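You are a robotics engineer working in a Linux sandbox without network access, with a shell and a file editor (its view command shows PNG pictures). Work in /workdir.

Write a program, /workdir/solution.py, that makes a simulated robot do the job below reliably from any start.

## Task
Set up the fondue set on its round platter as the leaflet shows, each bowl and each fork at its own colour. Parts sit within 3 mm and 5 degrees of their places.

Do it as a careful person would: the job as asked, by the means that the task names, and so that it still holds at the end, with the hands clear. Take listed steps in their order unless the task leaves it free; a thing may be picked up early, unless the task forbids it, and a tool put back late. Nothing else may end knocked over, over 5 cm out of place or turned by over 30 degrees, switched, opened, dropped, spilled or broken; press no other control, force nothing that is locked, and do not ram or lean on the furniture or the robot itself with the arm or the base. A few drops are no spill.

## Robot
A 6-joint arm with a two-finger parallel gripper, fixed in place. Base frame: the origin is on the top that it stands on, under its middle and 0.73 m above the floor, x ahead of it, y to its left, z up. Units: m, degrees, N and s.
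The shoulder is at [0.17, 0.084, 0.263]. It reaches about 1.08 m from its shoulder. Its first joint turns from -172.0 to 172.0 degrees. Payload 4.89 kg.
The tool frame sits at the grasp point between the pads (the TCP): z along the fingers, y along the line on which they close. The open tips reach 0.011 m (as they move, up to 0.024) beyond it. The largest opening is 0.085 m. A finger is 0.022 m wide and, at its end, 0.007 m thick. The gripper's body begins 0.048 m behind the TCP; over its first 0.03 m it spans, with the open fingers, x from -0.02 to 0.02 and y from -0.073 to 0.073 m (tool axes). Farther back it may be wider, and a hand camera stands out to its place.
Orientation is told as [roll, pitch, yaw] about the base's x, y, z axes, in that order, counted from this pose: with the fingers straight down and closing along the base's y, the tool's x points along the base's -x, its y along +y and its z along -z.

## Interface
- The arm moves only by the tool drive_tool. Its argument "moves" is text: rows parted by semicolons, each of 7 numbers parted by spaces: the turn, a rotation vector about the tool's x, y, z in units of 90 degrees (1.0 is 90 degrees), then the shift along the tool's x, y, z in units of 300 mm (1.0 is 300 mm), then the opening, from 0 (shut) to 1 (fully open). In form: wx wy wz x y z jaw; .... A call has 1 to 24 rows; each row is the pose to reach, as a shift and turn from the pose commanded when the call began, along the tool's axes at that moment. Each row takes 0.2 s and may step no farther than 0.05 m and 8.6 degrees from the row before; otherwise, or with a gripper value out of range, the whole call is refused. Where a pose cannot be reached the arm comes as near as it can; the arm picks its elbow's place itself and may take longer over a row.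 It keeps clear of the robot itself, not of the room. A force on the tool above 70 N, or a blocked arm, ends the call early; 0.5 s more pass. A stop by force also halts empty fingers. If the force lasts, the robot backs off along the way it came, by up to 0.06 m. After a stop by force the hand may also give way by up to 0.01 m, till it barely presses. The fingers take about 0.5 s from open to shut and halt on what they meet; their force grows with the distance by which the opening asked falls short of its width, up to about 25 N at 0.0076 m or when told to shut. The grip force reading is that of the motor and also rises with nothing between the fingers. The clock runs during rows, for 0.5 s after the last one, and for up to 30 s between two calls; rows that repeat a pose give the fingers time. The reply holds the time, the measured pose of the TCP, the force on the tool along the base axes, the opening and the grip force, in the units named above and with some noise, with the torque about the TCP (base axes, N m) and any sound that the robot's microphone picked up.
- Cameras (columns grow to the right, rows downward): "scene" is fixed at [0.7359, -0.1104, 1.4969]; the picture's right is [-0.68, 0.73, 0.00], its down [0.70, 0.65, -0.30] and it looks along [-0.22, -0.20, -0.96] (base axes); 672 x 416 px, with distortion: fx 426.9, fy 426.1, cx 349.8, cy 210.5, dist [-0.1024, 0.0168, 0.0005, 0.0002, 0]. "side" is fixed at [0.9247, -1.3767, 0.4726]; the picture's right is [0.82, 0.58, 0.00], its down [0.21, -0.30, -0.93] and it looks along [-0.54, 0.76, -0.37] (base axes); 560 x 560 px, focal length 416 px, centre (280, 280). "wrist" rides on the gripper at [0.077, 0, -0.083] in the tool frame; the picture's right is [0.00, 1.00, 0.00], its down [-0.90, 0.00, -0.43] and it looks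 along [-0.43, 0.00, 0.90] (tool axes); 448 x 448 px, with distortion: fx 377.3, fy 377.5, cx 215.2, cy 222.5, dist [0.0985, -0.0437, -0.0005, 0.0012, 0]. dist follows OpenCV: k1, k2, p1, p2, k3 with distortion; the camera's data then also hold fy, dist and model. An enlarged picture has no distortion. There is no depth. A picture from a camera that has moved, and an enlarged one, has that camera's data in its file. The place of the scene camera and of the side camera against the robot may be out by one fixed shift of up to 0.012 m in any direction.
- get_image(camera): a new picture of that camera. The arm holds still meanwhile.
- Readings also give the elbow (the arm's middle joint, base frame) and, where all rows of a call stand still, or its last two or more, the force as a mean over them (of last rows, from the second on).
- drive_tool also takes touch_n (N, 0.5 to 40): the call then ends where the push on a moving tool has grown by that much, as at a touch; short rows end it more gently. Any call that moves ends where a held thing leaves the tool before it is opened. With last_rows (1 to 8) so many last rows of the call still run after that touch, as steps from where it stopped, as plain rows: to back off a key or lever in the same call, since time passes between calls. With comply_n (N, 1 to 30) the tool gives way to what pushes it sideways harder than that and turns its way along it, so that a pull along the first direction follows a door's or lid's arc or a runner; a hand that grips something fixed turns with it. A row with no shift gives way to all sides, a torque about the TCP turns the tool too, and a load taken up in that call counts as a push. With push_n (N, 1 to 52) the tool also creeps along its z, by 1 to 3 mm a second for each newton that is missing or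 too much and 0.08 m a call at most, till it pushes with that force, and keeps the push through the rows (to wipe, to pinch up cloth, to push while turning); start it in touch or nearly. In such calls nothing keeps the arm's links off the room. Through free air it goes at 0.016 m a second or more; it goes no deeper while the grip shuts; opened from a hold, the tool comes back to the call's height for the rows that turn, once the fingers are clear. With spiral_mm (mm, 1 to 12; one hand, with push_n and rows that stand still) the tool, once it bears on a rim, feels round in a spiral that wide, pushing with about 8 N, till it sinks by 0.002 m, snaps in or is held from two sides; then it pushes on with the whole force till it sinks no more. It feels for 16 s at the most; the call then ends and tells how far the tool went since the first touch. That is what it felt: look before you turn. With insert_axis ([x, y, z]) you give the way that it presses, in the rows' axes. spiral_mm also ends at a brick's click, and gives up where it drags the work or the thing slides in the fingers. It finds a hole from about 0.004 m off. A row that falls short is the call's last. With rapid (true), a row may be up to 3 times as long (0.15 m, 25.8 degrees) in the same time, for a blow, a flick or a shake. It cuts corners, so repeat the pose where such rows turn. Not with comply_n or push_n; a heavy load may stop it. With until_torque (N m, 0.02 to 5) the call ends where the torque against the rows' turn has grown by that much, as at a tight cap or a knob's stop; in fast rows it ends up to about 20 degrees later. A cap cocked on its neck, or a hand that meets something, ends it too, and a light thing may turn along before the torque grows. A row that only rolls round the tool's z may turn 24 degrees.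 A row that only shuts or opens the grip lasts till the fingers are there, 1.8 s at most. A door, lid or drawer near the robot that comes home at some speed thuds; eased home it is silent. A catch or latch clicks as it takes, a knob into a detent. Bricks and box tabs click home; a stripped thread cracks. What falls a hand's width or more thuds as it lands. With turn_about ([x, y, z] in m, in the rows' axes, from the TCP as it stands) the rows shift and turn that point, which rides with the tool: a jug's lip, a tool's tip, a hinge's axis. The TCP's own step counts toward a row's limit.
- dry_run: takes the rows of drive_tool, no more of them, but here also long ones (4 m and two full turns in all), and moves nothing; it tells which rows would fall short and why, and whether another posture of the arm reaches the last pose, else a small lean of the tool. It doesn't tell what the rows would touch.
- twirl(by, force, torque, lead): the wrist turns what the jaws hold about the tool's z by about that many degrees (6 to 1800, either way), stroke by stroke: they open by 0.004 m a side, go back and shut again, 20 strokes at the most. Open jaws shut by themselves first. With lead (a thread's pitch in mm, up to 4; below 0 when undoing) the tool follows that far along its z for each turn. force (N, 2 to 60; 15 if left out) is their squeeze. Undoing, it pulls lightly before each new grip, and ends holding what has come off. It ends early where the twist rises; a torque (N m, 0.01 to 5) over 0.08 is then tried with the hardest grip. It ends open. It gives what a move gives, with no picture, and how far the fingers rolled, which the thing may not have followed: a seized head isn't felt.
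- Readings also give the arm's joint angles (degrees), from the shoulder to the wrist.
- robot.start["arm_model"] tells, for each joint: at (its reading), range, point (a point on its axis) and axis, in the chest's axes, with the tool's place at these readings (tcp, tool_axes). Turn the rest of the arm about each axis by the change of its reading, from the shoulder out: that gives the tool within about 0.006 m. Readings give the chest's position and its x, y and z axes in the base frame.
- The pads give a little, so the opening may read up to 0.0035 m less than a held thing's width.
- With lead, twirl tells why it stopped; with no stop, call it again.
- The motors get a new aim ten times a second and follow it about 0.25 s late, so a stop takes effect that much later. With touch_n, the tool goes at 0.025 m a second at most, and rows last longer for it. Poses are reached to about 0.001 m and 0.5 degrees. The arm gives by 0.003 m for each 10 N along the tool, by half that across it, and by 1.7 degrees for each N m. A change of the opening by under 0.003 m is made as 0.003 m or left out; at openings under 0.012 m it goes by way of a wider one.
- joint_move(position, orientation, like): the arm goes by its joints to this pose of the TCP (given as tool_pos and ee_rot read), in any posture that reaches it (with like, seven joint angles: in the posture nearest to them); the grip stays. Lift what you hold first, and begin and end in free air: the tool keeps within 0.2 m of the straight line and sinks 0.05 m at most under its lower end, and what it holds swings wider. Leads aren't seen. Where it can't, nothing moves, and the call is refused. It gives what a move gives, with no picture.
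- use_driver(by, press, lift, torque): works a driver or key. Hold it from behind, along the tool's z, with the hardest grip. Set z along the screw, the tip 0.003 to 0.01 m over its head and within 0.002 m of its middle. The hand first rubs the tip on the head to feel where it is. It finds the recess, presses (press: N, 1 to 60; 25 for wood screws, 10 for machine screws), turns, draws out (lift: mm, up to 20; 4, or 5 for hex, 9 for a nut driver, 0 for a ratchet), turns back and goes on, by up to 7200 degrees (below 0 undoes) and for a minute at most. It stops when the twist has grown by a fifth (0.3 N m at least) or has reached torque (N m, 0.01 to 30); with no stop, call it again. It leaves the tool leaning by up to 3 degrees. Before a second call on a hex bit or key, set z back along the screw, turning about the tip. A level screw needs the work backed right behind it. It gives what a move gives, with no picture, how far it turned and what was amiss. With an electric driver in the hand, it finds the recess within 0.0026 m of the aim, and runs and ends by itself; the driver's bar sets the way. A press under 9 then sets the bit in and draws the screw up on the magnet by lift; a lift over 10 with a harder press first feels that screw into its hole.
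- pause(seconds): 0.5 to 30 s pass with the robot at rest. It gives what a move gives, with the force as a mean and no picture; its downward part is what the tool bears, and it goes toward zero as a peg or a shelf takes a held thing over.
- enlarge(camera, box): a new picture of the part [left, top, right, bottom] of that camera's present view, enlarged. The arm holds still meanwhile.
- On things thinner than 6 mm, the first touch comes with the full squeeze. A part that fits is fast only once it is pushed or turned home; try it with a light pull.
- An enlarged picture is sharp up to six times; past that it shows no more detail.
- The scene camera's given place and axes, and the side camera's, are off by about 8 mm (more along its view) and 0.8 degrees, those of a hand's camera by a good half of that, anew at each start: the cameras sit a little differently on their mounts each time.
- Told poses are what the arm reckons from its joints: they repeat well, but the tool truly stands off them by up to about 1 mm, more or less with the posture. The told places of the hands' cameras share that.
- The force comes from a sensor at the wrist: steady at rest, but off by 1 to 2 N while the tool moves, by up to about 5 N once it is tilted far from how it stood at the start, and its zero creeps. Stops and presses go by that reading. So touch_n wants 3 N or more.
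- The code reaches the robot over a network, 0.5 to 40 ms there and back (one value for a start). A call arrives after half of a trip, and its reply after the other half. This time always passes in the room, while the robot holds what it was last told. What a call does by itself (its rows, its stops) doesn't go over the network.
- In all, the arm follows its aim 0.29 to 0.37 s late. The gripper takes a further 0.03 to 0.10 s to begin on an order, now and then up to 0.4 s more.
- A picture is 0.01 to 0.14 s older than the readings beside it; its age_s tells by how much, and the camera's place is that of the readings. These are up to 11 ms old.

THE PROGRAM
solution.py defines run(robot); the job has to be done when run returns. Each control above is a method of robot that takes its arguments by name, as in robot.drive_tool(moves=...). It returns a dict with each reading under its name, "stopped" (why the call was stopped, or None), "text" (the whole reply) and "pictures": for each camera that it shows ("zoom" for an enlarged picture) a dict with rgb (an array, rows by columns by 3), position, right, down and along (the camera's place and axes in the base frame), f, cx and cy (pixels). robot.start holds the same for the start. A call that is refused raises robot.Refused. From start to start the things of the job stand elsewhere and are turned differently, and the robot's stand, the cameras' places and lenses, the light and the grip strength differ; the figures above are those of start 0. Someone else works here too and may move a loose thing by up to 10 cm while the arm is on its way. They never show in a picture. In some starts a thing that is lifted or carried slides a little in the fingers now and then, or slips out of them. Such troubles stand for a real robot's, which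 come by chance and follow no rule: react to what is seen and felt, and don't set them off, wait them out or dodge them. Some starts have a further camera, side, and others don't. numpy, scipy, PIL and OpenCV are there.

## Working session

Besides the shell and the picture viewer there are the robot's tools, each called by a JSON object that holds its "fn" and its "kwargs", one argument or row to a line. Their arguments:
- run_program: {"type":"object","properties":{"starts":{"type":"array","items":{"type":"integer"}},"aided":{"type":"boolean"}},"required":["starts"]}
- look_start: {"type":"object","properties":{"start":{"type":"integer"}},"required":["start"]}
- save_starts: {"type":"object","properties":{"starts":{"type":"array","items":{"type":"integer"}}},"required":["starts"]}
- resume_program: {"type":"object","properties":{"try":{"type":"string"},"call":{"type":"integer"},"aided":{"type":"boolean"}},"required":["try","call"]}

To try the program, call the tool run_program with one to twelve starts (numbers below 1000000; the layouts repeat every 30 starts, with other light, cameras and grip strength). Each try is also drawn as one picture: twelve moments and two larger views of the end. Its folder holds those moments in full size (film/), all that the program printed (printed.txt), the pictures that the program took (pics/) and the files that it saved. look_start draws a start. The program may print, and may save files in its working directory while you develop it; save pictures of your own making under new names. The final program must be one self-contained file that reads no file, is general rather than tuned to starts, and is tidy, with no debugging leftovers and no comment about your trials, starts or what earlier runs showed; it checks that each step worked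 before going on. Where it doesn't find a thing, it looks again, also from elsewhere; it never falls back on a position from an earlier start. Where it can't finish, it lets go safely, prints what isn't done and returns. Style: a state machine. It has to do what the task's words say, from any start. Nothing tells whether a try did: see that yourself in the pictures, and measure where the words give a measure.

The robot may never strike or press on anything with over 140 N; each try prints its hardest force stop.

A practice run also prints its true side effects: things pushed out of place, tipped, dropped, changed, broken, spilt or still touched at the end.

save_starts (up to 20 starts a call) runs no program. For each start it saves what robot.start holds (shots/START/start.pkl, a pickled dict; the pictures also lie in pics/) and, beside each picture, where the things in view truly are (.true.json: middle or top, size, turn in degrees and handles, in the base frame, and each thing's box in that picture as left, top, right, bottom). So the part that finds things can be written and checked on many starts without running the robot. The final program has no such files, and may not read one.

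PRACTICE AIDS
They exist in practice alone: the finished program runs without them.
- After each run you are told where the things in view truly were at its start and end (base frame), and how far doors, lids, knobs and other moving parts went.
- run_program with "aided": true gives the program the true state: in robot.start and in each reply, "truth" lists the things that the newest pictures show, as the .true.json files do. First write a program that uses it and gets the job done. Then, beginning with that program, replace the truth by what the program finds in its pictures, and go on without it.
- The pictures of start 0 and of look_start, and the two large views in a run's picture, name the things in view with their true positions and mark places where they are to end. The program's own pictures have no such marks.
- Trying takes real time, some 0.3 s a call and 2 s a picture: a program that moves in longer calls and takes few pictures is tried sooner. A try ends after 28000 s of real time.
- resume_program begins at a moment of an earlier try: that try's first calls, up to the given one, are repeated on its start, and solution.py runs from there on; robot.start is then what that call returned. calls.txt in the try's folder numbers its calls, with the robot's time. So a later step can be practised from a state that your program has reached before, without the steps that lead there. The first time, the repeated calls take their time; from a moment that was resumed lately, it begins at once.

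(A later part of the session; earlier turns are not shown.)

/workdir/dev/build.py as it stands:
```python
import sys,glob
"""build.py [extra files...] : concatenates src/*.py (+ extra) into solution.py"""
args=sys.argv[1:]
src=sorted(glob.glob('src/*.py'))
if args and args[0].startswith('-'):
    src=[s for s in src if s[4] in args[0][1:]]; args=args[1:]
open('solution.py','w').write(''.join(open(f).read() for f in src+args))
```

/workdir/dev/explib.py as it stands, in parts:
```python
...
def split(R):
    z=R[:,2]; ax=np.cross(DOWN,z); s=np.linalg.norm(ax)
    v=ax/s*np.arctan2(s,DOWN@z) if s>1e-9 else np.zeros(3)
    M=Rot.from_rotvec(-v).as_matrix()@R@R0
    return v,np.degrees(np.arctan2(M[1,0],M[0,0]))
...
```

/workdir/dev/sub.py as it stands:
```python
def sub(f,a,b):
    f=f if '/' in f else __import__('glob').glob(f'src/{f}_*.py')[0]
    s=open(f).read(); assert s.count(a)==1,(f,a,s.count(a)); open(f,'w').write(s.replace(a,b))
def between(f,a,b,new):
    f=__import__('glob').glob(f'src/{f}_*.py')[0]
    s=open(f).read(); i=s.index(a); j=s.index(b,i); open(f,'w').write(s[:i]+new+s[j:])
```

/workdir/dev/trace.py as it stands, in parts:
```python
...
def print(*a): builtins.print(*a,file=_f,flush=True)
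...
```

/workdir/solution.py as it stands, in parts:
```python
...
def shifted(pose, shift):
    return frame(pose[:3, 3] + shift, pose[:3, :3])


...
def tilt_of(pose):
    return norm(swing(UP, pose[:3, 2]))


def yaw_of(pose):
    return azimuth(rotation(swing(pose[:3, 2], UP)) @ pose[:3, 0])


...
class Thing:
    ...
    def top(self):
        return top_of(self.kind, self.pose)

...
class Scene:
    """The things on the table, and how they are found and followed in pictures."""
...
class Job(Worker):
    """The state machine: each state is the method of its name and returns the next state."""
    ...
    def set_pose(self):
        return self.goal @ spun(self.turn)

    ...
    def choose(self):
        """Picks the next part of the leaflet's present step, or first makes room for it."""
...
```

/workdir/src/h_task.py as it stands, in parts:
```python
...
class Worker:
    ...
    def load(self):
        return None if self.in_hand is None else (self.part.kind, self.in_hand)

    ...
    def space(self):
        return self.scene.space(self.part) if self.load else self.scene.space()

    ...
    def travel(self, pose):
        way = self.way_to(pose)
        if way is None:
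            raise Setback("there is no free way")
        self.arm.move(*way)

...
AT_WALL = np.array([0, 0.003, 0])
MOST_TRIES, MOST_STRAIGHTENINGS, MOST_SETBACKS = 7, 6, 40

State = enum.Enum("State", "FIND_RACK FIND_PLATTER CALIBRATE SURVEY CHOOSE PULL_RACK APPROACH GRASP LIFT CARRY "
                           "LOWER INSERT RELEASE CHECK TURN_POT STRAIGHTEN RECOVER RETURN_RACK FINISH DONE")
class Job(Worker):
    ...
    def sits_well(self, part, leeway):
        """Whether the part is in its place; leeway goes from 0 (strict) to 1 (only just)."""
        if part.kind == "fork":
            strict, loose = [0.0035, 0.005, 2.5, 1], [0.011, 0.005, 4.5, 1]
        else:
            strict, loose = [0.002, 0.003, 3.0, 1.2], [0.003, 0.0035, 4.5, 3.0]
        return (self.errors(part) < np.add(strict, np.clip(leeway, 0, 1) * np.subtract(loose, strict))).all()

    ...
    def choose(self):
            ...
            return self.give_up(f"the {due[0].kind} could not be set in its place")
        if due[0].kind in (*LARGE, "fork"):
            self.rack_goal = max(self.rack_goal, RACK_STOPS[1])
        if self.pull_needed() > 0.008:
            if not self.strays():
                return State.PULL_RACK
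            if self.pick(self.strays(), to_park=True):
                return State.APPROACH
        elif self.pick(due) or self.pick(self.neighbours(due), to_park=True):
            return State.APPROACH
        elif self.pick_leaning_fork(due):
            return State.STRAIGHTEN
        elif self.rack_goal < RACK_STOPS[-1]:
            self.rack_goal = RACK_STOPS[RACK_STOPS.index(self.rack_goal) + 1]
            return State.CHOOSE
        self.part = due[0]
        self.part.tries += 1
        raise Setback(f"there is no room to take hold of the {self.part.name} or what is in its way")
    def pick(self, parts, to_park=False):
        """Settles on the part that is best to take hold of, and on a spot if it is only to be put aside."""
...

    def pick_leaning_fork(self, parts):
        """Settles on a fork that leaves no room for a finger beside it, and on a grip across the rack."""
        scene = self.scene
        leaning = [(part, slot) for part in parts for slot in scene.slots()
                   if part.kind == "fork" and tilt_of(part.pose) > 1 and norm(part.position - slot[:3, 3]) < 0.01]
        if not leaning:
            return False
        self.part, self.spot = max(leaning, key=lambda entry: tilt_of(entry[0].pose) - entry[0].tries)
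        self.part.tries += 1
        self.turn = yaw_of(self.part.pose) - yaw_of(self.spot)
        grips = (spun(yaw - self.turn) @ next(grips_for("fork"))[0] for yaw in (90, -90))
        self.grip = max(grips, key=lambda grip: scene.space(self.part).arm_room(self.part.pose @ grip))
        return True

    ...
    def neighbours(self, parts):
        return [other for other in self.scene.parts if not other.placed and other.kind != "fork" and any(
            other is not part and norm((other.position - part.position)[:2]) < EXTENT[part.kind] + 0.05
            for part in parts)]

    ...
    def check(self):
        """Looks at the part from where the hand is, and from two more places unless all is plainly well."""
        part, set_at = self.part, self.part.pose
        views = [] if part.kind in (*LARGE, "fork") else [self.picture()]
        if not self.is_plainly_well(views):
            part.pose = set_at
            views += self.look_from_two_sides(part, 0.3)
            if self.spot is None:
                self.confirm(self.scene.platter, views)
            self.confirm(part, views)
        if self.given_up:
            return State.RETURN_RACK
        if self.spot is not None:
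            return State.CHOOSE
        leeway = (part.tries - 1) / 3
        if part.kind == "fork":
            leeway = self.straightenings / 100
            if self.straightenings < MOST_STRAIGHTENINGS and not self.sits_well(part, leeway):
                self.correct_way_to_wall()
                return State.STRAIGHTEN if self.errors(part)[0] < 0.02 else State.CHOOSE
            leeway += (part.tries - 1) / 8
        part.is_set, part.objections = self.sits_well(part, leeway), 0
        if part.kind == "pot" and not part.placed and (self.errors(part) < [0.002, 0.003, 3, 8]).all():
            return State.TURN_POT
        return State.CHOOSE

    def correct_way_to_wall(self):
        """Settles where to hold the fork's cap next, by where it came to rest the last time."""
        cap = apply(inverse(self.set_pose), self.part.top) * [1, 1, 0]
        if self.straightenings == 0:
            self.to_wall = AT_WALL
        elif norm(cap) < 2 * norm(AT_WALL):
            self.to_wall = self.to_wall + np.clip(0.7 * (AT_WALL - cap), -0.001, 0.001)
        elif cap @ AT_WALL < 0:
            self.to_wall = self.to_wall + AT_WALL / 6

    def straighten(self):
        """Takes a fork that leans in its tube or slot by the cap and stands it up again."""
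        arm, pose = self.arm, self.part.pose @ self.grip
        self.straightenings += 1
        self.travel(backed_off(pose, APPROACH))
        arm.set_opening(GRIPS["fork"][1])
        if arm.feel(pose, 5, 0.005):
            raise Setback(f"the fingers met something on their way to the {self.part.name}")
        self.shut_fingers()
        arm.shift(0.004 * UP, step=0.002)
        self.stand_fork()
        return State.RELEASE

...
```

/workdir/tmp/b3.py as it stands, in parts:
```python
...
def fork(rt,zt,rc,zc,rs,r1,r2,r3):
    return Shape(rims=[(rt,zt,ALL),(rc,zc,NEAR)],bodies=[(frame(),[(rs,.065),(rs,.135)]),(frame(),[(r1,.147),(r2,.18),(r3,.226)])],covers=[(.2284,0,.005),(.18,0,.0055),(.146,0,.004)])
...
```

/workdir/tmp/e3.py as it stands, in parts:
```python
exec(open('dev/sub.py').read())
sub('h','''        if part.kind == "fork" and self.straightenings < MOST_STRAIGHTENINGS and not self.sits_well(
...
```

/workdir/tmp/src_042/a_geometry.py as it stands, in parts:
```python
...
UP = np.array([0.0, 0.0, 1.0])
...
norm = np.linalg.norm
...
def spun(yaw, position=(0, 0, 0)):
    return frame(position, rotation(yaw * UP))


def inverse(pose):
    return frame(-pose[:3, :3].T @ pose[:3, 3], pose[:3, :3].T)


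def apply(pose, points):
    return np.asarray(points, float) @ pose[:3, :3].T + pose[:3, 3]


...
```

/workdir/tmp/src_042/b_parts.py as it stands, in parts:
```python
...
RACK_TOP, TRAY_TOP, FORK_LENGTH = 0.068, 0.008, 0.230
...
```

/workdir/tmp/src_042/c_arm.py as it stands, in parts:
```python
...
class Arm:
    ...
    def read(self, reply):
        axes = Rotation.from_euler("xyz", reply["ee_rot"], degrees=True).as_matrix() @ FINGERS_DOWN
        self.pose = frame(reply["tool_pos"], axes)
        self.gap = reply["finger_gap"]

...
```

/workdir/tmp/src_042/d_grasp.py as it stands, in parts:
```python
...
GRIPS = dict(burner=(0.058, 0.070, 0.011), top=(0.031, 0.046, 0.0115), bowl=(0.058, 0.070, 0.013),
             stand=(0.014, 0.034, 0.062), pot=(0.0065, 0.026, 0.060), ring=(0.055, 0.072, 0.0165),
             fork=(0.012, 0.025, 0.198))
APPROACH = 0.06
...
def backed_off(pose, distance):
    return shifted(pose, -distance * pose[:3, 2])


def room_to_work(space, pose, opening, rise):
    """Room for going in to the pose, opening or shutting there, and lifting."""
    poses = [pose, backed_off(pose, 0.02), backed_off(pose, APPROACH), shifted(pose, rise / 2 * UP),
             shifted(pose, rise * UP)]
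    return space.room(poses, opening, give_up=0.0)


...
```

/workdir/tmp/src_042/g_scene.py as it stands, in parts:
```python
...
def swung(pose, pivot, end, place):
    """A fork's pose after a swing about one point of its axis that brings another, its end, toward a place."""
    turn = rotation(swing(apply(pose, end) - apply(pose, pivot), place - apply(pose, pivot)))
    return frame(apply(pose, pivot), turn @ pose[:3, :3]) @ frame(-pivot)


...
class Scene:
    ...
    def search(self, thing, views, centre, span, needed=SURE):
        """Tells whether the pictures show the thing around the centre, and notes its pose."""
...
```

```bash
cd /workdir; cat > tmp/fk.py <<'EOF'
import re,glob,sys,numpy as np,ast
A=[];L=[]
for f in sorted(glob.glob(f'runs/{sys.argv[1]}_*/trace.txt')):
    rows={}
    for l in open(f):
        m=re.search(r'CHECK.*?cpu *[\d.]+ (\w+) fork.*FORK n(\d+) turn (\S+) wall (\[.*?\]) cap (\[.*?\]) mid (.*)',l)
        if m: rows.setdefault(m[1],[]).append((int(m[2]),m[3],*[ast.literal_eval(m[i]) for i in (4,5,6)]))
    for c,r in rows.items():
        if len(sys.argv)>2: print(f.split('/')[1][-3:],c[:2],r[-1][1],' '.join(f"{'S' if n else 'I'}{w[1]:.1f}>({k[0]:.1f},{k[1]:.1f})" for n,t,w,k,m in r),'mid',r[-1][4])
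        A+=r; L.append((len(r),*r[-1][3],*(r[-1][4] or [np.nan]*2)))
L=np.array(L); print('forks',len(L),'attempts mean',L[:,0].mean().round(2),'max',L[:,0].max())
print('cap',np.hypot(L[:,1],L[:,2]).mean().round(2),np.hypot(L[:,1],L[:,2]).max().round(2))
m=np.hypot(L[:,3],L[:,4]); m=m[~np.isnan(m)]; print('truth mid',m.mean().round(2),m.std().round(2),m.max().round(2),(m>3).sum(),len(m),'along',np.nanmean(L[:,4]).round(2),np.nanstd(L[:,4]).round(2),'lat sd',np.nanstd(L[:,3]).round(2))
for name,sel in (('I',lambda n:n==0),('S1',lambda n:n==1),('S2+',lambda n:n>1)):
    c=np.array([k for n,t,w,k,m in A if sel(n)]); r=np.hypot(*c.T)
    print(name,len(c),'good',(r<3.6).sum(),'3.6-6',((r>=3.6)&(r<6)).sum(),'skid',((r>=6)&(c[:,1]>0)).sum(),'inward',((r>=6)&(c[:,1]<0)).sum())
EOF
python3 tmp/fk.py 043 v
```

```text
204 re 0 I3.6>(-0.1,3.4) mid [0.09, 3.09]
204 wh 180 I3.6>(0.1,-16.9) S3.0>(0.1,9.9) S3.0>(0.1,4.0) S2.3>(0.1,-16.9) S2.8>(0.1,3.1) mid [0.63, 1.61]
204 ye 180 I3.6>(0.4,4.0) S3.0>(-0.0,3.7) S2.5>(-0.2,2.7) mid [0.41, 1.2]
204 bl 180 I3.6>(0.1,4.0) S3.0>(0.1,3.9) S2.4>(1.5,4.0) S1.7>(-7.3,-12.1) S2.2>(0.8,11.3) S2.2>(-6.2,-13.7) S2.7>(1.1,14.3) I3.6>(-0.1,3.7) S3.0>(-0.2,3.4) mid [0.9, 1.79]
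204 gr 0 I3.6>(0.1,2.9) I3.6>(0.2,1.7) mid [0.15, 2.04]
204 pu 180 I3.6>(0.3,4.2) S3.0>(-0.4,3.0) mid None
205 ye 0 I3.6>(0.0,3.2) mid [0.71, 1.76]
205 bl 180 I3.6>(5.9,-14.2) S3.0>(-0.3,3.2) mid [-0.14, 2.38]
205 re 180 I3.6>(0.3,-16.9) I3.6>(-0.0,3.0) mid [0.03, 2.02]
205 wh 0 I3.6>(-1.0,3.2) mid [-0.37, 2.09]
205 pu 180 I3.6>(0.6,-16.7) S3.0>(0.6,-16.6) S3.5>(-0.1,3.1) mid None
205 gr 180 I3.6>(-0.6,3.7) S3.0>(0.1,11.2) S3.0>(-0.0,4.7) S2.0>(-2.8,2.8) S2.1>(0.1,-16.7) S2.6>(0.1,-16.8) S3.1>(0.2,-16.8) I3.6>(-1.6,10.8) S3.0>(0.2,-16.6) S3.5>(-0.7,5.0) S2.5>(1.6,3.8) S1.9>(-6.1,-12.2) S2.5>(-0.7,3.3) mid [-0.46, 3.33]
206 bl 0 I3.6>(-0.6,-17.1) S3.0>(-0.6,3.0) mid [-0.46, 1.89]
206 ye 180 I3.6>(-0.1,3.6) S3.0>(-0.1,3.0) mid [-0.6, 2.95]
206 gr 180 I3.6>(0.1,-16.9) S3.0>(-1.1,4.3) S2.1>(-0.3,-16.8) S2.6>(0.1,3.9) S1.9>(-1.6,2.2) mid [-0.95, 2.33]
206 wh 0 I3.6>(-0.9,3.1) mid [0.21, 1.63]
206 pu 0 I3.6>(-0.3,-16.7) S3.0>(-1.0,4.5) S2.0>(-0.4,1.5) mid None
206 re 180 I3.6>(0.6,4.5) S3.0>(0.3,-16.8) S3.5>(-0.4,4.7) S2.5>(-0.3,0.5) mid [-0.32, 0.94]
207 pu 0 I3.6>(0.2,3.6) S3.0>(0.2,3.4) mid None
207 gr 180 I3.6>(0.0,4.3) S3.0>(0.8,-16.4) S3.5>(0.2,4.2) S2.7>(-1.3,8.8) S2.7>(-0.1,3.1) mid [-0.26, 2.06]
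207 bl 180 I3.6>(0.5,-16.4) S3.0>(0.5,3.2) I3.6>(-9.7,-3.2) S3.0>(-6.7,-10.7) S3.5>(4.2,-0.4) S4.5>(-0.0,4.7) S3.5>(-3.3,-12.2) S4.0>(-7.8,2.1) S4.0>(-2.3,-12.6) I3.6>(0.9,4.4) S3.0>(-0.1,-14.3) S3.5>(-1.1,-14.0) S4.0>(0.8,5.1) S3.0>(-2.8,7.7) S3.0>(-1.2,-13.9) S3.5>(-1.9,5.2) mid [-1.29, 2.85]
207 ye 180 I3.6>(0.5,4.1) S3.0>(0.2,-16.8) S3.5>(0.5,4.3) S2.6>(-1.0,3.2) I3.6>(-0.2,-16.9) S3.0>(0.6,3.5) S2.6>(-0.1,-16.8) S3.1>(-0.2,3.9) S2.5>(1.5,1.4) mid [-0.09, 1.62]
207 wh 180 I3.6>(0.7,3.6) S3.0>(-0.2,3.2) mid [-0.97, 2.45]
207 re 180 I3.6>(-0.6,4.1) S3.0>(-0.2,2.8) mid [-1.21, 1.96]
208 gr 0 I3.6>(1.9,3.1) S3.0>(-0.1,16.8) S3.0>(5.4,-13.2) S3.5>(1.2,3.8) S3.0>(-0.4,16.6) S3.0>(-1.2,2.7) mid [-1.78, 3.05]
208 pu 180 I3.6>(-0.4,3.4) mid None
208 re 180 I3.6>(-0.2,2.8) mid [0.3, 0.28]
208 wh 180 I3.6>(-0.1,3.6) S3.0>(0.7,2.2) mid [1.32, 0.39]
208 bl 180 I3.6>(0.4,0.1) mid [1.21, -0.69]
208 ye 180 I3.6>(-0.1,4.2) S3.0>(0.4,-16.6) S3.5>(-0.7,5.0) S2.5>(-1.8,0.9) mid [-0.04, -0.4]
209 pu 0 I3.6>(-0.2,-16.6) S3.0>(-0.4,4.1) S2.2>(-0.1,1.8) mid None
209 gr 180 I3.6>(-1.0,3.6) S3.0>(-2.6,4.2) S2.1>(-0.3,-17.1) S2.6>(0.2,5.5) S1.6>(-6.3,9.7) S1.6>(0.6,8.0) S1.6>(0.5,9.5) I3.6>(0.2,10.2) S3.0>(1.6,7.2) S3.0>(-0.9,3.1) mid [-1.5, 2.81]
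209 re 0 I3.6>(-0.6,2.8) I3.6>(0.0,4.1) S3.0>(0.0,-16.6) S3.5>(-0.6,5.8) S2.5>(2.2,1.4) mid [1.75, 1.2]
209 ye 180 I3.6>(-0.3,3.4) mid [-0.49, 1.95]
209 wh 180 I3.6>(1.6,-16.1) S3.0>(-0.0,3.2) mid [-0.45, 1.89]
209 bl 180 I3.6>(-0.1,4.8) S3.0>(-0.6,3.7) S2.5>(-0.2,-16.7) S3.0>(0.4,2.9) mid [-0.39, 1.73]
210 gr 0 I3.6>(0.1,-16.7) S3.0>(-0.0,3.0) mid [0.68, 2.56]
210 pu 180 I3.6>(0.5,4.0) S3.0>(-0.1,-17.0) S3.5>(0.4,3.6) mid None
210 bl 180 I3.6>(-0.0,3.5) S3.0>(-0.3,3.2) mid [-0.61, 1.46]
210 ye 180 I3.6>(0.0,4.9) S3.0>(0.4,2.8) mid [0.4, 1.41]
210 wh 180 I3.6>(-0.1,3.2) mid [-0.77, 2.06]
210 re 180 I3.6>(0.3,2.7) mid [0.4, 1.31]
211 re 0 I3.6>(-2.0,2.0) mid [-1.43, 2.08]
211 bl 180 I3.6>(0.8,3.5) S3.0>(0.3,3.8) S2.5>(-0.0,2.0) mid [1.14, 2.18]
211 ye 0 I3.6>(0.9,4.0) S3.0>(0.8,-1.4) I3.6>(0.2,-16.9) S3.0>(-0.6,3.0) mid [-1.19, 2.59]
211 wh 180 I3.6>(0.1,3.6) S3.0>(0.1,-16.9) S3.5>(0.5,3.9) S2.9>(0.4,2.5) mid [1.38, 2.17]
211 gr 180 I3.6>(0.2,-16.5) S3.0>(0.3,17.1) S3.0>(0.1,3.4) mid [1.03, 3.0]
211 pu 180 I3.6>(0.3,3.2) mid None
forks 48 attempts mean 3.42 max 16.0
cap 2.87 5.6
truth mid 2.12 0.73 3.53 7 40 along 1.88 0.88 lat sd 0.86
I 58 good 18 3.6-6 23 skid 2 inward 15
S1 41 good 17 3.6-6 8 skid 5 inward 11
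S2+ 65 good 19 3.6-6 21 skid 9 inward 16
```

```bash
cd /workdir && cat > tmp/m043.txt <<'EOF'
204|254 473 89|254 473|254 473|254 473 88|279 433 59|255 473 88|146 471|144 407|203 379|259 347|310 381|363 412|362 476|364 539|305 568|253 599
205|299 477 89|300 477|300 478|300 478 89|324 437 59|299 478 89|192 477|193 413|246 384|299 351|354 385|412 416|407 479|409 542|351 572|295 603
206|292 476 88|292 476|293 476|292 477 88|318 436 58|293 476 28|184 472|186 409|242 381|298 350|350 384|405 418|399 481|396 543|342 572|285 602
207|296 436 90|296 436|296 436|296 436 90|320 395 60|296 437 90|188 436|188 372|243 342|298 310|350 343|407 373|404 436|408 498|350 529|297 562
208|294 481 92|294 481|293 481|294 481 92|316 439 63|294 482 -88|186 486|184 423|236 391|289 354|344 386|399 413|402 477|407 539|352 572|300 607
209|290 480 90|290 480|290 480|290 480 -150|314 438 59|290 480 -30|183 480|180 416|236 387|292 354|344 387|401 417|398 480|401 543|344 573|293 606
210|288 480 90|288 480|288 480|288 480 90|312 438 60|288 480 -149|181 480|181 417|234 386|289 353|342 386|395 416|396 479|399 542|343 573|291 605
211|267 470 90|267 470|267 470|267 470 -149|289 428 61|266 470 91|159 471|156 407|212 377|263 344|320 375|378 406|374 469|378 532|321 563|269 596
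EOF
python3 dev/measure.py tmp/m043.txt; for s in 204 207 209 211; do echo == $s; grep -n "fork" runs/043_start$s/trace.txt | grep -v "STRAIGHTEN\|LIFT\|GRASP\|CARRY\|RELEASE\|INSERT\|CHECK" | cut -c1-170 | tail -12; done
```

```text
204 burner 0.0 top 0.0 stand 0.0/-0.5 pot 1.2/0.4 ring 1.0/-0.5 bowls max 0.8 forks [2.8 1.9 1.7 2.8 2.2]
205 burner 1.0 top 1.4 stand 1.4/-0.3 pot 1.2/-0.3 ring 1.0/-0.3 bowls max 1.5 forks [2.1 1.6 3.4 2.1 2.5]
206 burner 0.0 top 1.0 stand 1.0/0.3 pot 0.9/0.3 ring 1.0/0.3 bowls max 1.1 forks [0.3 0.9 1.7 2.2 1.9]
207 burner 0.0 top 0.0 stand 0.0/0.1 pot 0.6/0.1 ring 1.0/0.1 bowls max 0.9 forks [1.2 1.8 2.1 3.4 1.3]
208 burner 0.0 top 1.0 stand 0.0/-0.5 pot 0.8/0.6 ring 1.0/-0.4 bowls max 0.9 forks [1.5 1.5 1.2 1.6 0.8]
209 burner 0.0 top 0.0 stand 0.0/-0.1 pot 1.1/-1.1 ring 0.0/-0.0 bowls max 0.7 forks [1.7 2.1 2.2 2.1 2.9]
210 burner 0.0 top 0.0 stand 0.0/-0.2 pot 0.4/-0.2 ring 0.0/0.8 bowls max 1.0 forks [2.2 2.  1.7 1.9 2.5]
211 burner 0.0 top 0.0 stand 0.0/0.5 pot 1.3/0.5 ring 1.0/0.5 bowls max 1.3 forks [1.9 2.9 2.7 1.6 1. ]
forks mean 1.94 sd 0.67 max 3.4, over 3: 2 of 40
== 204
189: 677 CHOOSE    cpu 0.2 blue fork [ 360.2 -537.1   22.2] t4.1 gap 24.8 [vs truth [ 0.3  0.9 -0.1] y0.0 t4]
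190: 677 APPROACH  cpu 0.3 blue fork [ 359.9 -538.4   22.2] t4.1 gap 24.8 [vs truth [ 0.2  0.2 -0.1] y0.0 t4] lean [1. 4.] yaw -181
200: 722 CHOOSE    cpu 0.1 green fork [ 396.2 -242.     8.4] t0.0 gap 24.8 [vs truth [-0.9  1.   0.4] y0.0 t1]
201: 722 APPROACH  cpu 0.3 green fork [ 391.6 -243.7    9. ] t2.2 gap 24.8 [vs truth [-1.   0.2  0.9] y0.0 t1] lean [  2. -15.] yaw -174
208: 752 CHOOSE    cpu 0.1 purple fork [ 392.  -202.2    8.4] t0.0 gap 24.8 
209: 752 APPROACH  cpu 0.3 purple fork [ 391.4 -202.5    8.2] t1.0 gap 24.8  lean [ 0. -0.] yaw -174
220: 797 SURVEY    cpu 3.1 doubt: white bowl, white fork, green fork
221: 801 SURVEY    cpu 2.1 doubt: white fork, green fork
224: 809 CHOOSE    cpu 0.1 green fork [ 366.6 -412.4   22.5] t4.7 gap 24.8 [vs truth [ 0.3 -0.   0.1] y0.0 t5]
225: 809 APPROACH  cpu 0.3 green fork [ 366.3 -412.2   22.5] t4.5 gap 24.8 [vs truth [0.3 0.1 0.1] y0.0 t5] lean [-0. -5.] yaw -1
233: 838 SURVEY    cpu 2.6 doubt: white bowl, white fork, blue fork
234: 842 SURVEY    cpu 0.5 doubt: white fork
== 207
188: 641 CHOOSE    cpu 0.1 red fork [ 383.2 -125.3    8.4] t0.0 gap 24.8 [vs truth [-0.8 -0.3  0.4] y0.0 t1]
189: 641 APPROACH  cpu 0.2 red fork [ 383.3 -125.3    8.2] t0.9 gap 24.8 [vs truth [ 1.1 -0.7  0.1] y0.0 t1] lean [-0. -0.] yaw -185
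200: 686 SURVEY    cpu 3.1 doubt: white bowl, blue fork, yellow fork
201: 690 SURVEY    cpu 4.6 doubt: yellow fork
204: 698 CHOOSE    cpu 0.1 blue fork [ 402.7 -495.2   22.4] t3.8 gap 24.8 [vs truth [-1.6  1.6  0.2] y0.0 t5]
205: 698 APPROACH  cpu 0.3 blue fork [ 406.8 -498.    22.8] t4.7 gap 24.8 [vs truth [0.4 0.1 0.4] y0.0 t5] lean [ 1. -4.] yaw 90
211: 720 RECOVER   cpu 0.0 blue fork [ 412.1 -489.3   89.1] t3.2 gap 12.0 [vs truth [  4.7   5.2 -29.1] y0.0 t1]
215: 733 RECOVER   cpu 0.0 blue fork [ 411.4 -493.6   89.4] t2.2 gap 12.0 [vs truth [  3.2   3.4 -29.7] y0.0 t1]
238: 840 CHOOSE    cpu 0.1 yellow fork [ 298.3 -310.3   22.9] t4.7 gap 24.4 [vs truth [-0.1 -1.   0.5] y0.0 t5]
239: 840 APPROACH  cpu 0.3 yellow fork [ 291.5 -309.1   23.4] t2.6 gap 24.4 [vs truth [-2.6 -0.8  1.3] y0.0 t5] lean [-0. -5.] yaw -180
258: 930 CHOOSE    cpu 0.1 blue fork [ 403.3 -499.2   22.6] t3.6 gap 24.4 [vs truth [ 0.4 -0.4  0.4] y0.0 t3]
259: 930 APPROACH  cpu 0.3 blue fork [ 403.4 -500.    22.5] t3.6 gap 24.4 [vs truth [ 0.5 -0.7  0.3] y0.0 t3] lean [1. 4.] yaw -180
== 209
174: 593 CHOOSE    cpu 0.3 red fork [ 384.2 -173.1    8.1] t0.0 gap 24.9 [vs truth [-1.8 -0.1  0.1] y0.0 t1]
175: 593 APPROACH  cpu 0.2 red fork [ 380.  -174.5    8.6] t2.1 gap 24.9 [vs truth [-1.7 -1.5  0.5] y0.0 t1] lean [ -1. -15.] yaw -184
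182: 623 CHOOSE    cpu 0.2 yellow fork [393.5 -53.5   8.1] t0.0 gap 25.2 [vs truth [-1.5 -0.5  0.1] y0.0 t1]
183: 623 APPROACH  cpu 0.2 yellow fork [387.5 -56.2   8.5] t2.6 gap 25.2 [vs truth [-2.5 -2.2  0.4] y0.0 t1] lean [ -1. -15.] yaw -184
190: 655 CHOOSE    cpu 0.1 white fork [ 387.3 -133.3    8.1] t0.0 gap 25.2 [vs truth [-1.7 -0.3  0.1] y0.0 t1]
191: 655 APPROACH  cpu 0.2 white fork [ 381.6 -137.1    8.6] t2.6 gap 25.2 [vs truth [-2.3 -2.9  0.5] y0.0 t1] lean [ -1. -15.] yaw -184
201: 700 CHOOSE    cpu 0.1 blue fork [390.4 -93.4   8.1] t0.0 gap 24.9 [vs truth [-0.6  0.6  0.1] y0.0 t1]
202: 700 APPROACH  cpu 0.2 blue fork [386.1 -94.4   8.9] t2.3 gap 24.9 [vs truth [-0.4 -1.1  0.8] y0.0 t1] lean [-0. -0.] yaw -184
219: 777 SURVEY    cpu 3.2 doubt: white bowl, red fork
220: 781 SURVEY    cpu 2.3 doubt: red fork
223: 789 CHOOSE    cpu 0.1 red fork [ 183.8 -416.8   22.2] t4.9 gap 25.2 [vs truth [ 0.9  0.3 -0.3] y0.0 t5]
224: 789 APPROACH  cpu 0.3 red fork [ 183.1 -416.7   22.2] t4.8 gap 25.2 [vs truth [ 0.5  0.2 -0.2] y0.0 t5] lean [-0. -5.] yaw -0
== 211
124: 403 CHOOSE    cpu 0.2 yellow fork [395.3 -51.6   7.9] t0.0 gap 24.8 [vs truth [-1.7  0.4 -0.1] y0.0 t1]
125: 403 APPROACH  cpu 0.2 yellow fork [394.9 -50.3   7.9] t1.2 gap 24.8 [vs truth [ 0.4  1.3 -0.1] y0.0 t1] lean [0. 0.] yaw -185
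135: 448 CHOOSE    cpu 0.2 white fork [ 387.9 -131.3    7.9] t0.0 gap 24.8 [vs truth [-1.1 -0.3 -0.1] y0.0 t1]
136: 448 APPROACH  cpu 0.2 white fork [ 389.6 -130.5    7.4] t0.2 gap 24.8 [vs truth [ 1.1  0.4 -0.6] y0.0 t1] lean [0. 0.] yaw -185
152: 523 CHOOSE    cpu 0.1 green fork [ 376.8 -250.7    7.9] t0.0 gap 24.8 [vs truth [-1.2  1.3 -0.1] y0.0 t1]
153: 523 APPROACH  cpu 0.3 green fork [ 372.7 -251.7    8.4] t2.0 gap 24.8 [vs truth [-1.2  0.8  0.3] y0.0 t1] lean [ -1. -15.] yaw -185
166: 583 CHOOSE    cpu 0.1 purple fork [ 380.5 -210.9    7.9] t0.0 gap 24.8 
167: 583 APPROACH  cpu 0.3 purple fork [ 377.8 -210.1    8.8] t1.9 gap 24.8  lean [0. 0.] yaw -185
175: 613 SURVEY    cpu 3.0 doubt: white bowl, yellow fork
176: 617 SURVEY    cpu 2.1 doubt: yellow fork
179: 625 CHOOSE    cpu 0.1 yellow fork [ 267.7 -343.7   21.8] t4.7 gap 24.8 [vs truth [ 0.3  0.7 -0.6] y0.0 t5]
180: 625 APPROACH  cpu 0.3 yellow fork [ 267.2 -343.5   21.8] t4.6 gap 24.8 [vs truth [-0.1  0.8 -0.5] y0.0 t5] lean [-0. -5.] yaw 1
```

```bash
cd /workdir; cat > tmp/late.py <<'EOF'
import pickle,sys,numpy as np
for s,c in ((204,'green'),(207,'blue'),(207,'yellow'),(209,'red'),(211,'yellow')):
    L=pickle.load(open(f'runs/043_start{s}/log.pkl','rb')); prev=None; out=[]; lastt=None
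    for t,r in L:
        for q in r.get('truth',[]):
            if q['name']==f'{c} fondue fork' and abs(q['centre'][2]-.137)<.003:
                k=(q['tilt'],round(q['yaw']/3),*np.round(np.array(q['centre'][:2])*1e3).astype(int).tolist())
                if k!=prev: out.append(f"[last {lastt}] {t}@{r.get('time_s',0):.0f}s t{q['tilt']} y{q['yaw']:.0f} {k[2:]}")
                prev=k; lastt=f"{t}@{r.get('time_s',0):.0f}"
    print('==',s,c); print('\n'.join(out[-12:]))
    del L
EOF
python3 tmp/late.py
```

```text
== 204 green
[last None] 749_green fork_CHECK@0s t0 y89 (367, -413)
[last 770_purple fork_INSERT@0] 779_purple fork_CHECK@0s t5 y89 (357, -412)
[last 815_green fork_GRASP@0] 835_green fork_CHECK@0s t0 y89 (363, -412)
== 207 blue
[last 770_blue fork_CHECK@0] 781_blue fork_CHECK@0s t1 y-32 (405, -496)
[last 784_blue fork_CHECK@0] 795_blue fork_CHECK@0s t1 y-32 (402, -499)
[last 798_blue fork_CHECK@0] 809_blue fork_CHECK@0s t3 y-31 (410, -501)
[last 812_blue fork_CHECK@0] 823_blue fork_CHECK@0s t2 y-32 (403, -503)
[last 826_blue fork_CHECK@0] 837_blue fork_CHECK@0s t3 y-32 (410, -500)
[last 936_blue fork_GRASP@0] 957_blue fork_CHECK@0s t1 y-65 (407, -499)
[last 960_blue fork_CHECK@0] 972_blue fork_CHECK@0s t4 y-69 (398, -499)
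[last 975_blue fork_CHECK@0] 987_blue fork_CHECK@0s t4 y-67 (398, -498)
[last 990_blue fork_CHECK@0] 1002_blue fork_CHECK@0s t1 y-68 (408, -499)
[last 1005_blue fork_CHECK@0] 1017_blue fork_CHECK@0s t2 y-68 (409, -497)
[last 1020_blue fork_CHECK@0] 1032_blue fork_CHECK@0s t4 y-67 (398, -498)
[last 1035_blue fork_CHECK@0] 1047_blue fork_CHECK@0s t1 y-68 (408, -498)
== 207 yellow
[last None] 546_yellow fork_CHECK@0s t1 y83 (299, -310)
[last 549_yellow fork_CHECK@0] 561_yellow fork_CHECK@0s t5 y83 (289, -310)
[last 564_yellow fork_CHECK@0] 576_yellow fork_CHECK@0s t1 y83 (299, -310)
[last 579_yellow fork_CHECK@0] 591_yellow fork_CHECK@0s t1 y83 (298, -309)
[last 614_white fork_INSERT@0] 623_white fork_CHECK@0s t5 y83 (289, -309)
[last 846_yellow fork_GRASP@0] 867_yellow fork_CHECK@0s t5 y93 (289, -309)
[last 870_yellow fork_CHECK@0] 882_yellow fork_CHECK@0s t1 y91 (299, -310)
[last 885_yellow fork_CHECK@0] 897_yellow fork_CHECK@0s t5 y90 (289, -310)
[last 900_yellow fork_CHECK@0] 912_yellow fork_CHECK@0s t1 y88 (299, -309)
[last 915_yellow fork_CHECK@0] 927_yellow fork_CHECK@0s t0 y87 (298, -310)
[last 960_blue fork_CHECK@0] 972_blue fork_CHECK@0s t0 y87 (298, -309)
[last 990_blue fork_CHECK@0] 1002_blue fork_CHECK@0s t0 y87 (298, -310)
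== 209 red
[last None] 620_red fork_CHECK@0s t0 y90 (183, -417)
[last 720_blue fork_INSERT@0] 729_blue fork_CHECK@0s t5 y90 (173, -417)
[last 795_red fork_GRASP@0] 815_red fork_CHECK@0s t1 y90 (178, -417)
[last 818_red fork_CHECK@0] 829_red fork_CHECK@0s t5 y90 (188, -417)
[last 832_red fork_CHECK@0] 843_red fork_CHECK@0s t1 y88 (178, -417)
[last 846_red fork_CHECK@0] 857_red fork_CHECK@0s t1 y88 (180, -416)
== 211 yellow
[last None] 430_yellow fork_CHECK@0s t1 y91 (268, -344)
[last 433_yellow fork_CHECK@0] 445_yellow fork_CHECK@0s t1 y91 (265, -344)
[last 466_white fork_INSERT@0] 475_white fork_CHECK@0s t5 y91 (258, -344)
[last 631_yellow fork_GRASP@0] 651_yellow fork_CHECK@0s t5 y92 (273, -343)
[last 654_yellow fork_CHECK@0] 665_yellow fork_CHECK@0s t0 y91 (263, -344)
```

```bash
cd /workdir && sed -n 78,103p src/b_parts.py && cat > tmp/edit44.py <<'EOF'
exec(open('dev/sub.py').read())
sub('h','MOST_TRIES, MOST_STRAIGHTENINGS, MOST_SETBACKS = 7, 6, 40','MOST_TRIES, MOST_STRAIGHTENINGS, MOST_SETBACKS = 7, 8, 40')
between('h','    def correct_way_to_wall(self):','    def straighten(self):','''    def correct_way_to_wall(self):
        """Settles where to hold the fork's cap next: a little against the last miss, unless the fork fell."""
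        miss = apply(inverse(self.set_pose), self.part.top) * [1, 1, 0] - AT_WALL
        is_telling = self.straightenings > 0 and norm(miss) < 0.003
        self.to_wall = AT_WALL - is_telling * np.clip(0.6 * miss, -0.0005, 0.0005)

''')
sub('h','''            leeway += (part.tries - 1) / 8
        part.is_set, part.objections = self.sits_well(part, leeway), 0
''','''            leeway += (part.tries - 1) / 8
            part.set_with = (self.turn, self.grip) if self.sits_well(part, leeway) else None
        part.is_set, part.objections = self.sits_well(part, leeway), 0
''')
sub('h','''        self.straightenings += 1
        self.travel(backed_off(pose, APPROACH))
''','''        self.straightenings, self.inspected = self.straightenings + 1, False
        self.travel(backed_off(pose, APPROACH))
''')
sub('h','''        elif self.pick(due) or self.pick(self.neighbours(due), to_park=True):
''','''        elif any(map(self.pick_fallen_fork, due)):
            return State.CHECK
        elif self.pick(due) or self.pick(self.neighbours(due), to_park=True):
''')
sub('h','''    def pick_leaning_fork(self, parts):
''','''    def pick_fallen_fork(self, part):
        """Settles on a fork that has fallen aslant in its tube since it was set, and on the grip that set it."""
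        goal = self.scene.goal(part)
        if part.set_with is None or norm(part.position - goal[:3, 3]) > 0.008:
            return False
        (turn, grip), part.set_with = part.set_with, None
        part.pose = swung(goal @ spun(turn), 0.05 * UP, FORK_LENGTH * UP, part.top)
        if room_to_work(self.scene.space(part), part.pose @ grip, GRIPS["fork"][1], 0.01) <= 0:
            return False
        self.part, self.turn, self.grip, self.straightenings = part, turn, grip, 0
        part.tries += 1
        return True

    def pick_leaning_fork(self, parts):
''')
EOF
python3 tmp/edit44.py
```

```text
    def __init__(self, kind, colour=None):
        self.kind, self.colour = kind, colour
        self.name = f"{colour} {kind}" if colour else kind
        self.pose = None
        self.is_set, self.in_doubt = False, True
        self.looks = self.tries = self.objections = 0
        self.failed_grips = []

    @property
    def placed(self):
        """Whether it was set in its place and has not since shown out of it twice running."""
        return self.is_set and self.objections < 2

    @property
    def position(self):
        return self.pose[:3, 3]

    @property
    def middle(self):
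        return middle_of(self.kind, self.pose)

    @property
    def top(self):
        return top_of(self.kind, self.pose)
```

```bash
cd /workdir && python3 - <<'EOF'
exec(open('dev/sub.py').read())
sub('b','''        self.failed_grips = []
''','''        self.failed_grips, self.set_with = [], None
''')
EOF
python3 dev/build.py && python3 - <<'EOF'
import pickle,numpy as np
exec(open('solution.py').read())
for s,call,col in ((209,789,'red'),(207,698,'blue'),(204,809,'green'),(211,625,'yellow')):
    ST=pickle.load(open(f'runs/043_start{s}/states.pkl','rb'))
    before=[pickle.loads(b) for n,name,b in ST if name=='CHECK' and n<call and pickle.loads(b)['part']==col+' fork'][-1]['job']
    d=pickle.loads([b for n,name,b in ST if n==call and name=='CHOOSE'][0])
    job=Job.__new__(Job); job.scene=Scene(); job.__dict__.update(d['job']); job.scene.leaflet=d['leaflet']
    job.arm=type('A',(),dict(aim=d['aim']))
    for t,q in zip(job.scene.things,d['things']): t.__dict__.update(q)
    f=[t for t in job.scene.things if t.name==col+' fork'][0]; f.set_with=(before['turn'],before['grip']); top=f.top.copy()
    print(s,job.choose(),job.part.name,job.turn,((f.top-top)*1e3).round(1),round(tilt_of(f.pose),1),round(yaw_of(f.pose)))
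    job.correct_way_to_wall(); print(job.to_wall); job.straightenings=1; f.pose=shifted(job.set_pose,job.set_pose[:3,:3]@[.0004,.0041,0]); job.correct_way_to_wall(); print(job.to_wall)
EOF
awk 'length>120' solution.py | wc -l; grep -c "pickle\|trace" solution.py; cp solution.py tmp/solution_044.py; rm -rf tmp/src_044; cp -r src tmp/src_044; diff tmp/solution_042.py solution.py
```

```text
209 State.APPROACH red fork 180 [ 0.  -0.  -0.2] 5.5 -90
[0.    0.003 0.   ]
[-0.00024  0.0025   0.     ]
207 State.CHECK blue fork 180 [ 0.1  0.  -0.6] 5.3 -90
[0.    0.003 0.   ]
[-0.00024  0.0025   0.     ]
204 State.CHECK green fork 180 [ 0.  -0.  -0.4] 5.4 -91
[0.    0.003 0.   ]
[-0.00024  0.0025   0.     ]
211 State.CHECK yellow fork 180 [-0.   0.   0.1] 5.3 -89
[0.    0.003 0.   ]
[-0.00024  0.0025   0.     ]
0
2
192c192
<         self.failed_grips = []
---
>         self.failed_grips, self.set_with = [], None
1442,1444c1442,1445
< # A fork set down in the middle of its tube falls aslant. Set flat against the wall, it stays upright.
< AT_WALL = frame((0, 0.0036, 0))
< MOST_TRIES, MOST_STRAIGHTENINGS, MOST_SETBACKS = 7, 4, 40
---
> # A fork set down in the middle of its tube falls aslant. Set flat against the wall, with its cap this far
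> # from the tube's axis, it stays upright.
> AT_WALL = np.array([0, 0.003, 0])
> MOST_TRIES, MOST_STRAIGHTENINGS, MOST_SETBACKS = 7, 8, 40
1457c1458
<         self.rack_goal, self.pulled = RACK_STOPS[0], 0.0
---
>         self.rack_goal, self.pulled, self.to_wall = RACK_STOPS[0], 0.0, AT_WALL
1506c1507
<             strict, loose = [0.0042, 0.005, 2.5, 1], [0.011, 0.005, 4.5, 1]
---
>             strict, loose = [0.0035, 0.005, 2.5, 1], [0.011, 0.005, 4.5, 1]
1640a1642,1643
>         elif any(map(self.pick_fallen_fork, due)):
>             return State.CHECK
1666a1670,1682
>     def pick_fallen_fork(self, part):
>         """Settles on a fork that has fallen aslant in its tube since it was set, and on the grip that set it."""
>         goal = self.scene.goal(part)
>         if part.set_with is None or norm(part.position - goal[:3, 3]) > 0.008:
>             return False
>         (turn, grip), part.set_with = part.set_with, None
>         part.pose = swung(goal @ spun(turn), 0.05 * UP, FORK_LENGTH * UP, part.top)
>         if room_to_work(self.scene.space(part), part.pose @ grip, GRIPS["fork"][1], 0.01) <= 0:
>             return False
>         self.part, self.turn, self.grip, self.straightenings = part, turn, grip, 0
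>         part.tries += 1
>         return True
> 
1862c1878
<             self.grip, self.straightenings = inverse(self.part.pose) @ arm.aim, 0
---
>             self.grip, self.straightenings, self.to_wall = inverse(self.part.pose) @ arm.aim, 0, 1.2 * AT_WALL
1875c1891
<         target = self.set_pose @ (AT_WALL if self.spot is None else frame()) @ self.grip
---
>         target = self.set_pose @ (frame(self.to_wall) if self.spot is None else frame()) @ self.grip
1908,1910c1924,1932
<         if part.kind == "fork" and self.straightenings < MOST_STRAIGHTENINGS and not self.sits_well(part, 0):
<             return State.STRAIGHTEN if self.errors(part)[0] < 0.02 else State.CHOOSE
<         part.is_set, part.objections = self.sits_well(part, (part.tries - 1 - (part.kind == "fork")) / 3), 0
---
>         leeway = (part.tries - 1) / 3
>         if part.kind == "fork":
>             leeway = self.straightenings / 100
>             if self.straightenings < MOST_STRAIGHTENINGS and not self.sits_well(part, leeway):
>                 self.correct_way_to_wall()
>                 return State.STRAIGHTEN if self.errors(part)[0] < 0.02 else State.CHOOSE
>             leeway += (part.tries - 1) / 8
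>             part.set_with = (self.turn, self.grip) if self.sits_well(part, leeway) else None
>         part.is_set, part.objections = self.sits_well(part, leeway), 0
1914a1937,1942
>     def correct_way_to_wall(self):
>         """Settles where to hold the fork's cap next: a little against the last miss, unless the fork fell."""
>         miss = apply(inverse(self.set_pose), self.part.top) * [1, 1, 0] - AT_WALL
>         is_telling = self.straightenings > 0 and norm(miss) < 0.003
>         self.to_wall = AT_WALL - is_telling * np.clip(0.6 * miss, -0.0005, 0.0005)
> 
1918c1946
<         self.straightenings += 1
---
>         self.straightenings, self.inspected = self.straightenings + 1, False
```

```bash
cd /workdir && grep -n "pickle\|trace" solution.py
```

```text
157:    """Balls (x, y, z, radius) that trace the surface of a set of cylinders."""
449:            batch = list(itertools.takewhile(lambda pose: np.trace(back @ pose[:3, :3]) > -0.9, poses[:24]))
```

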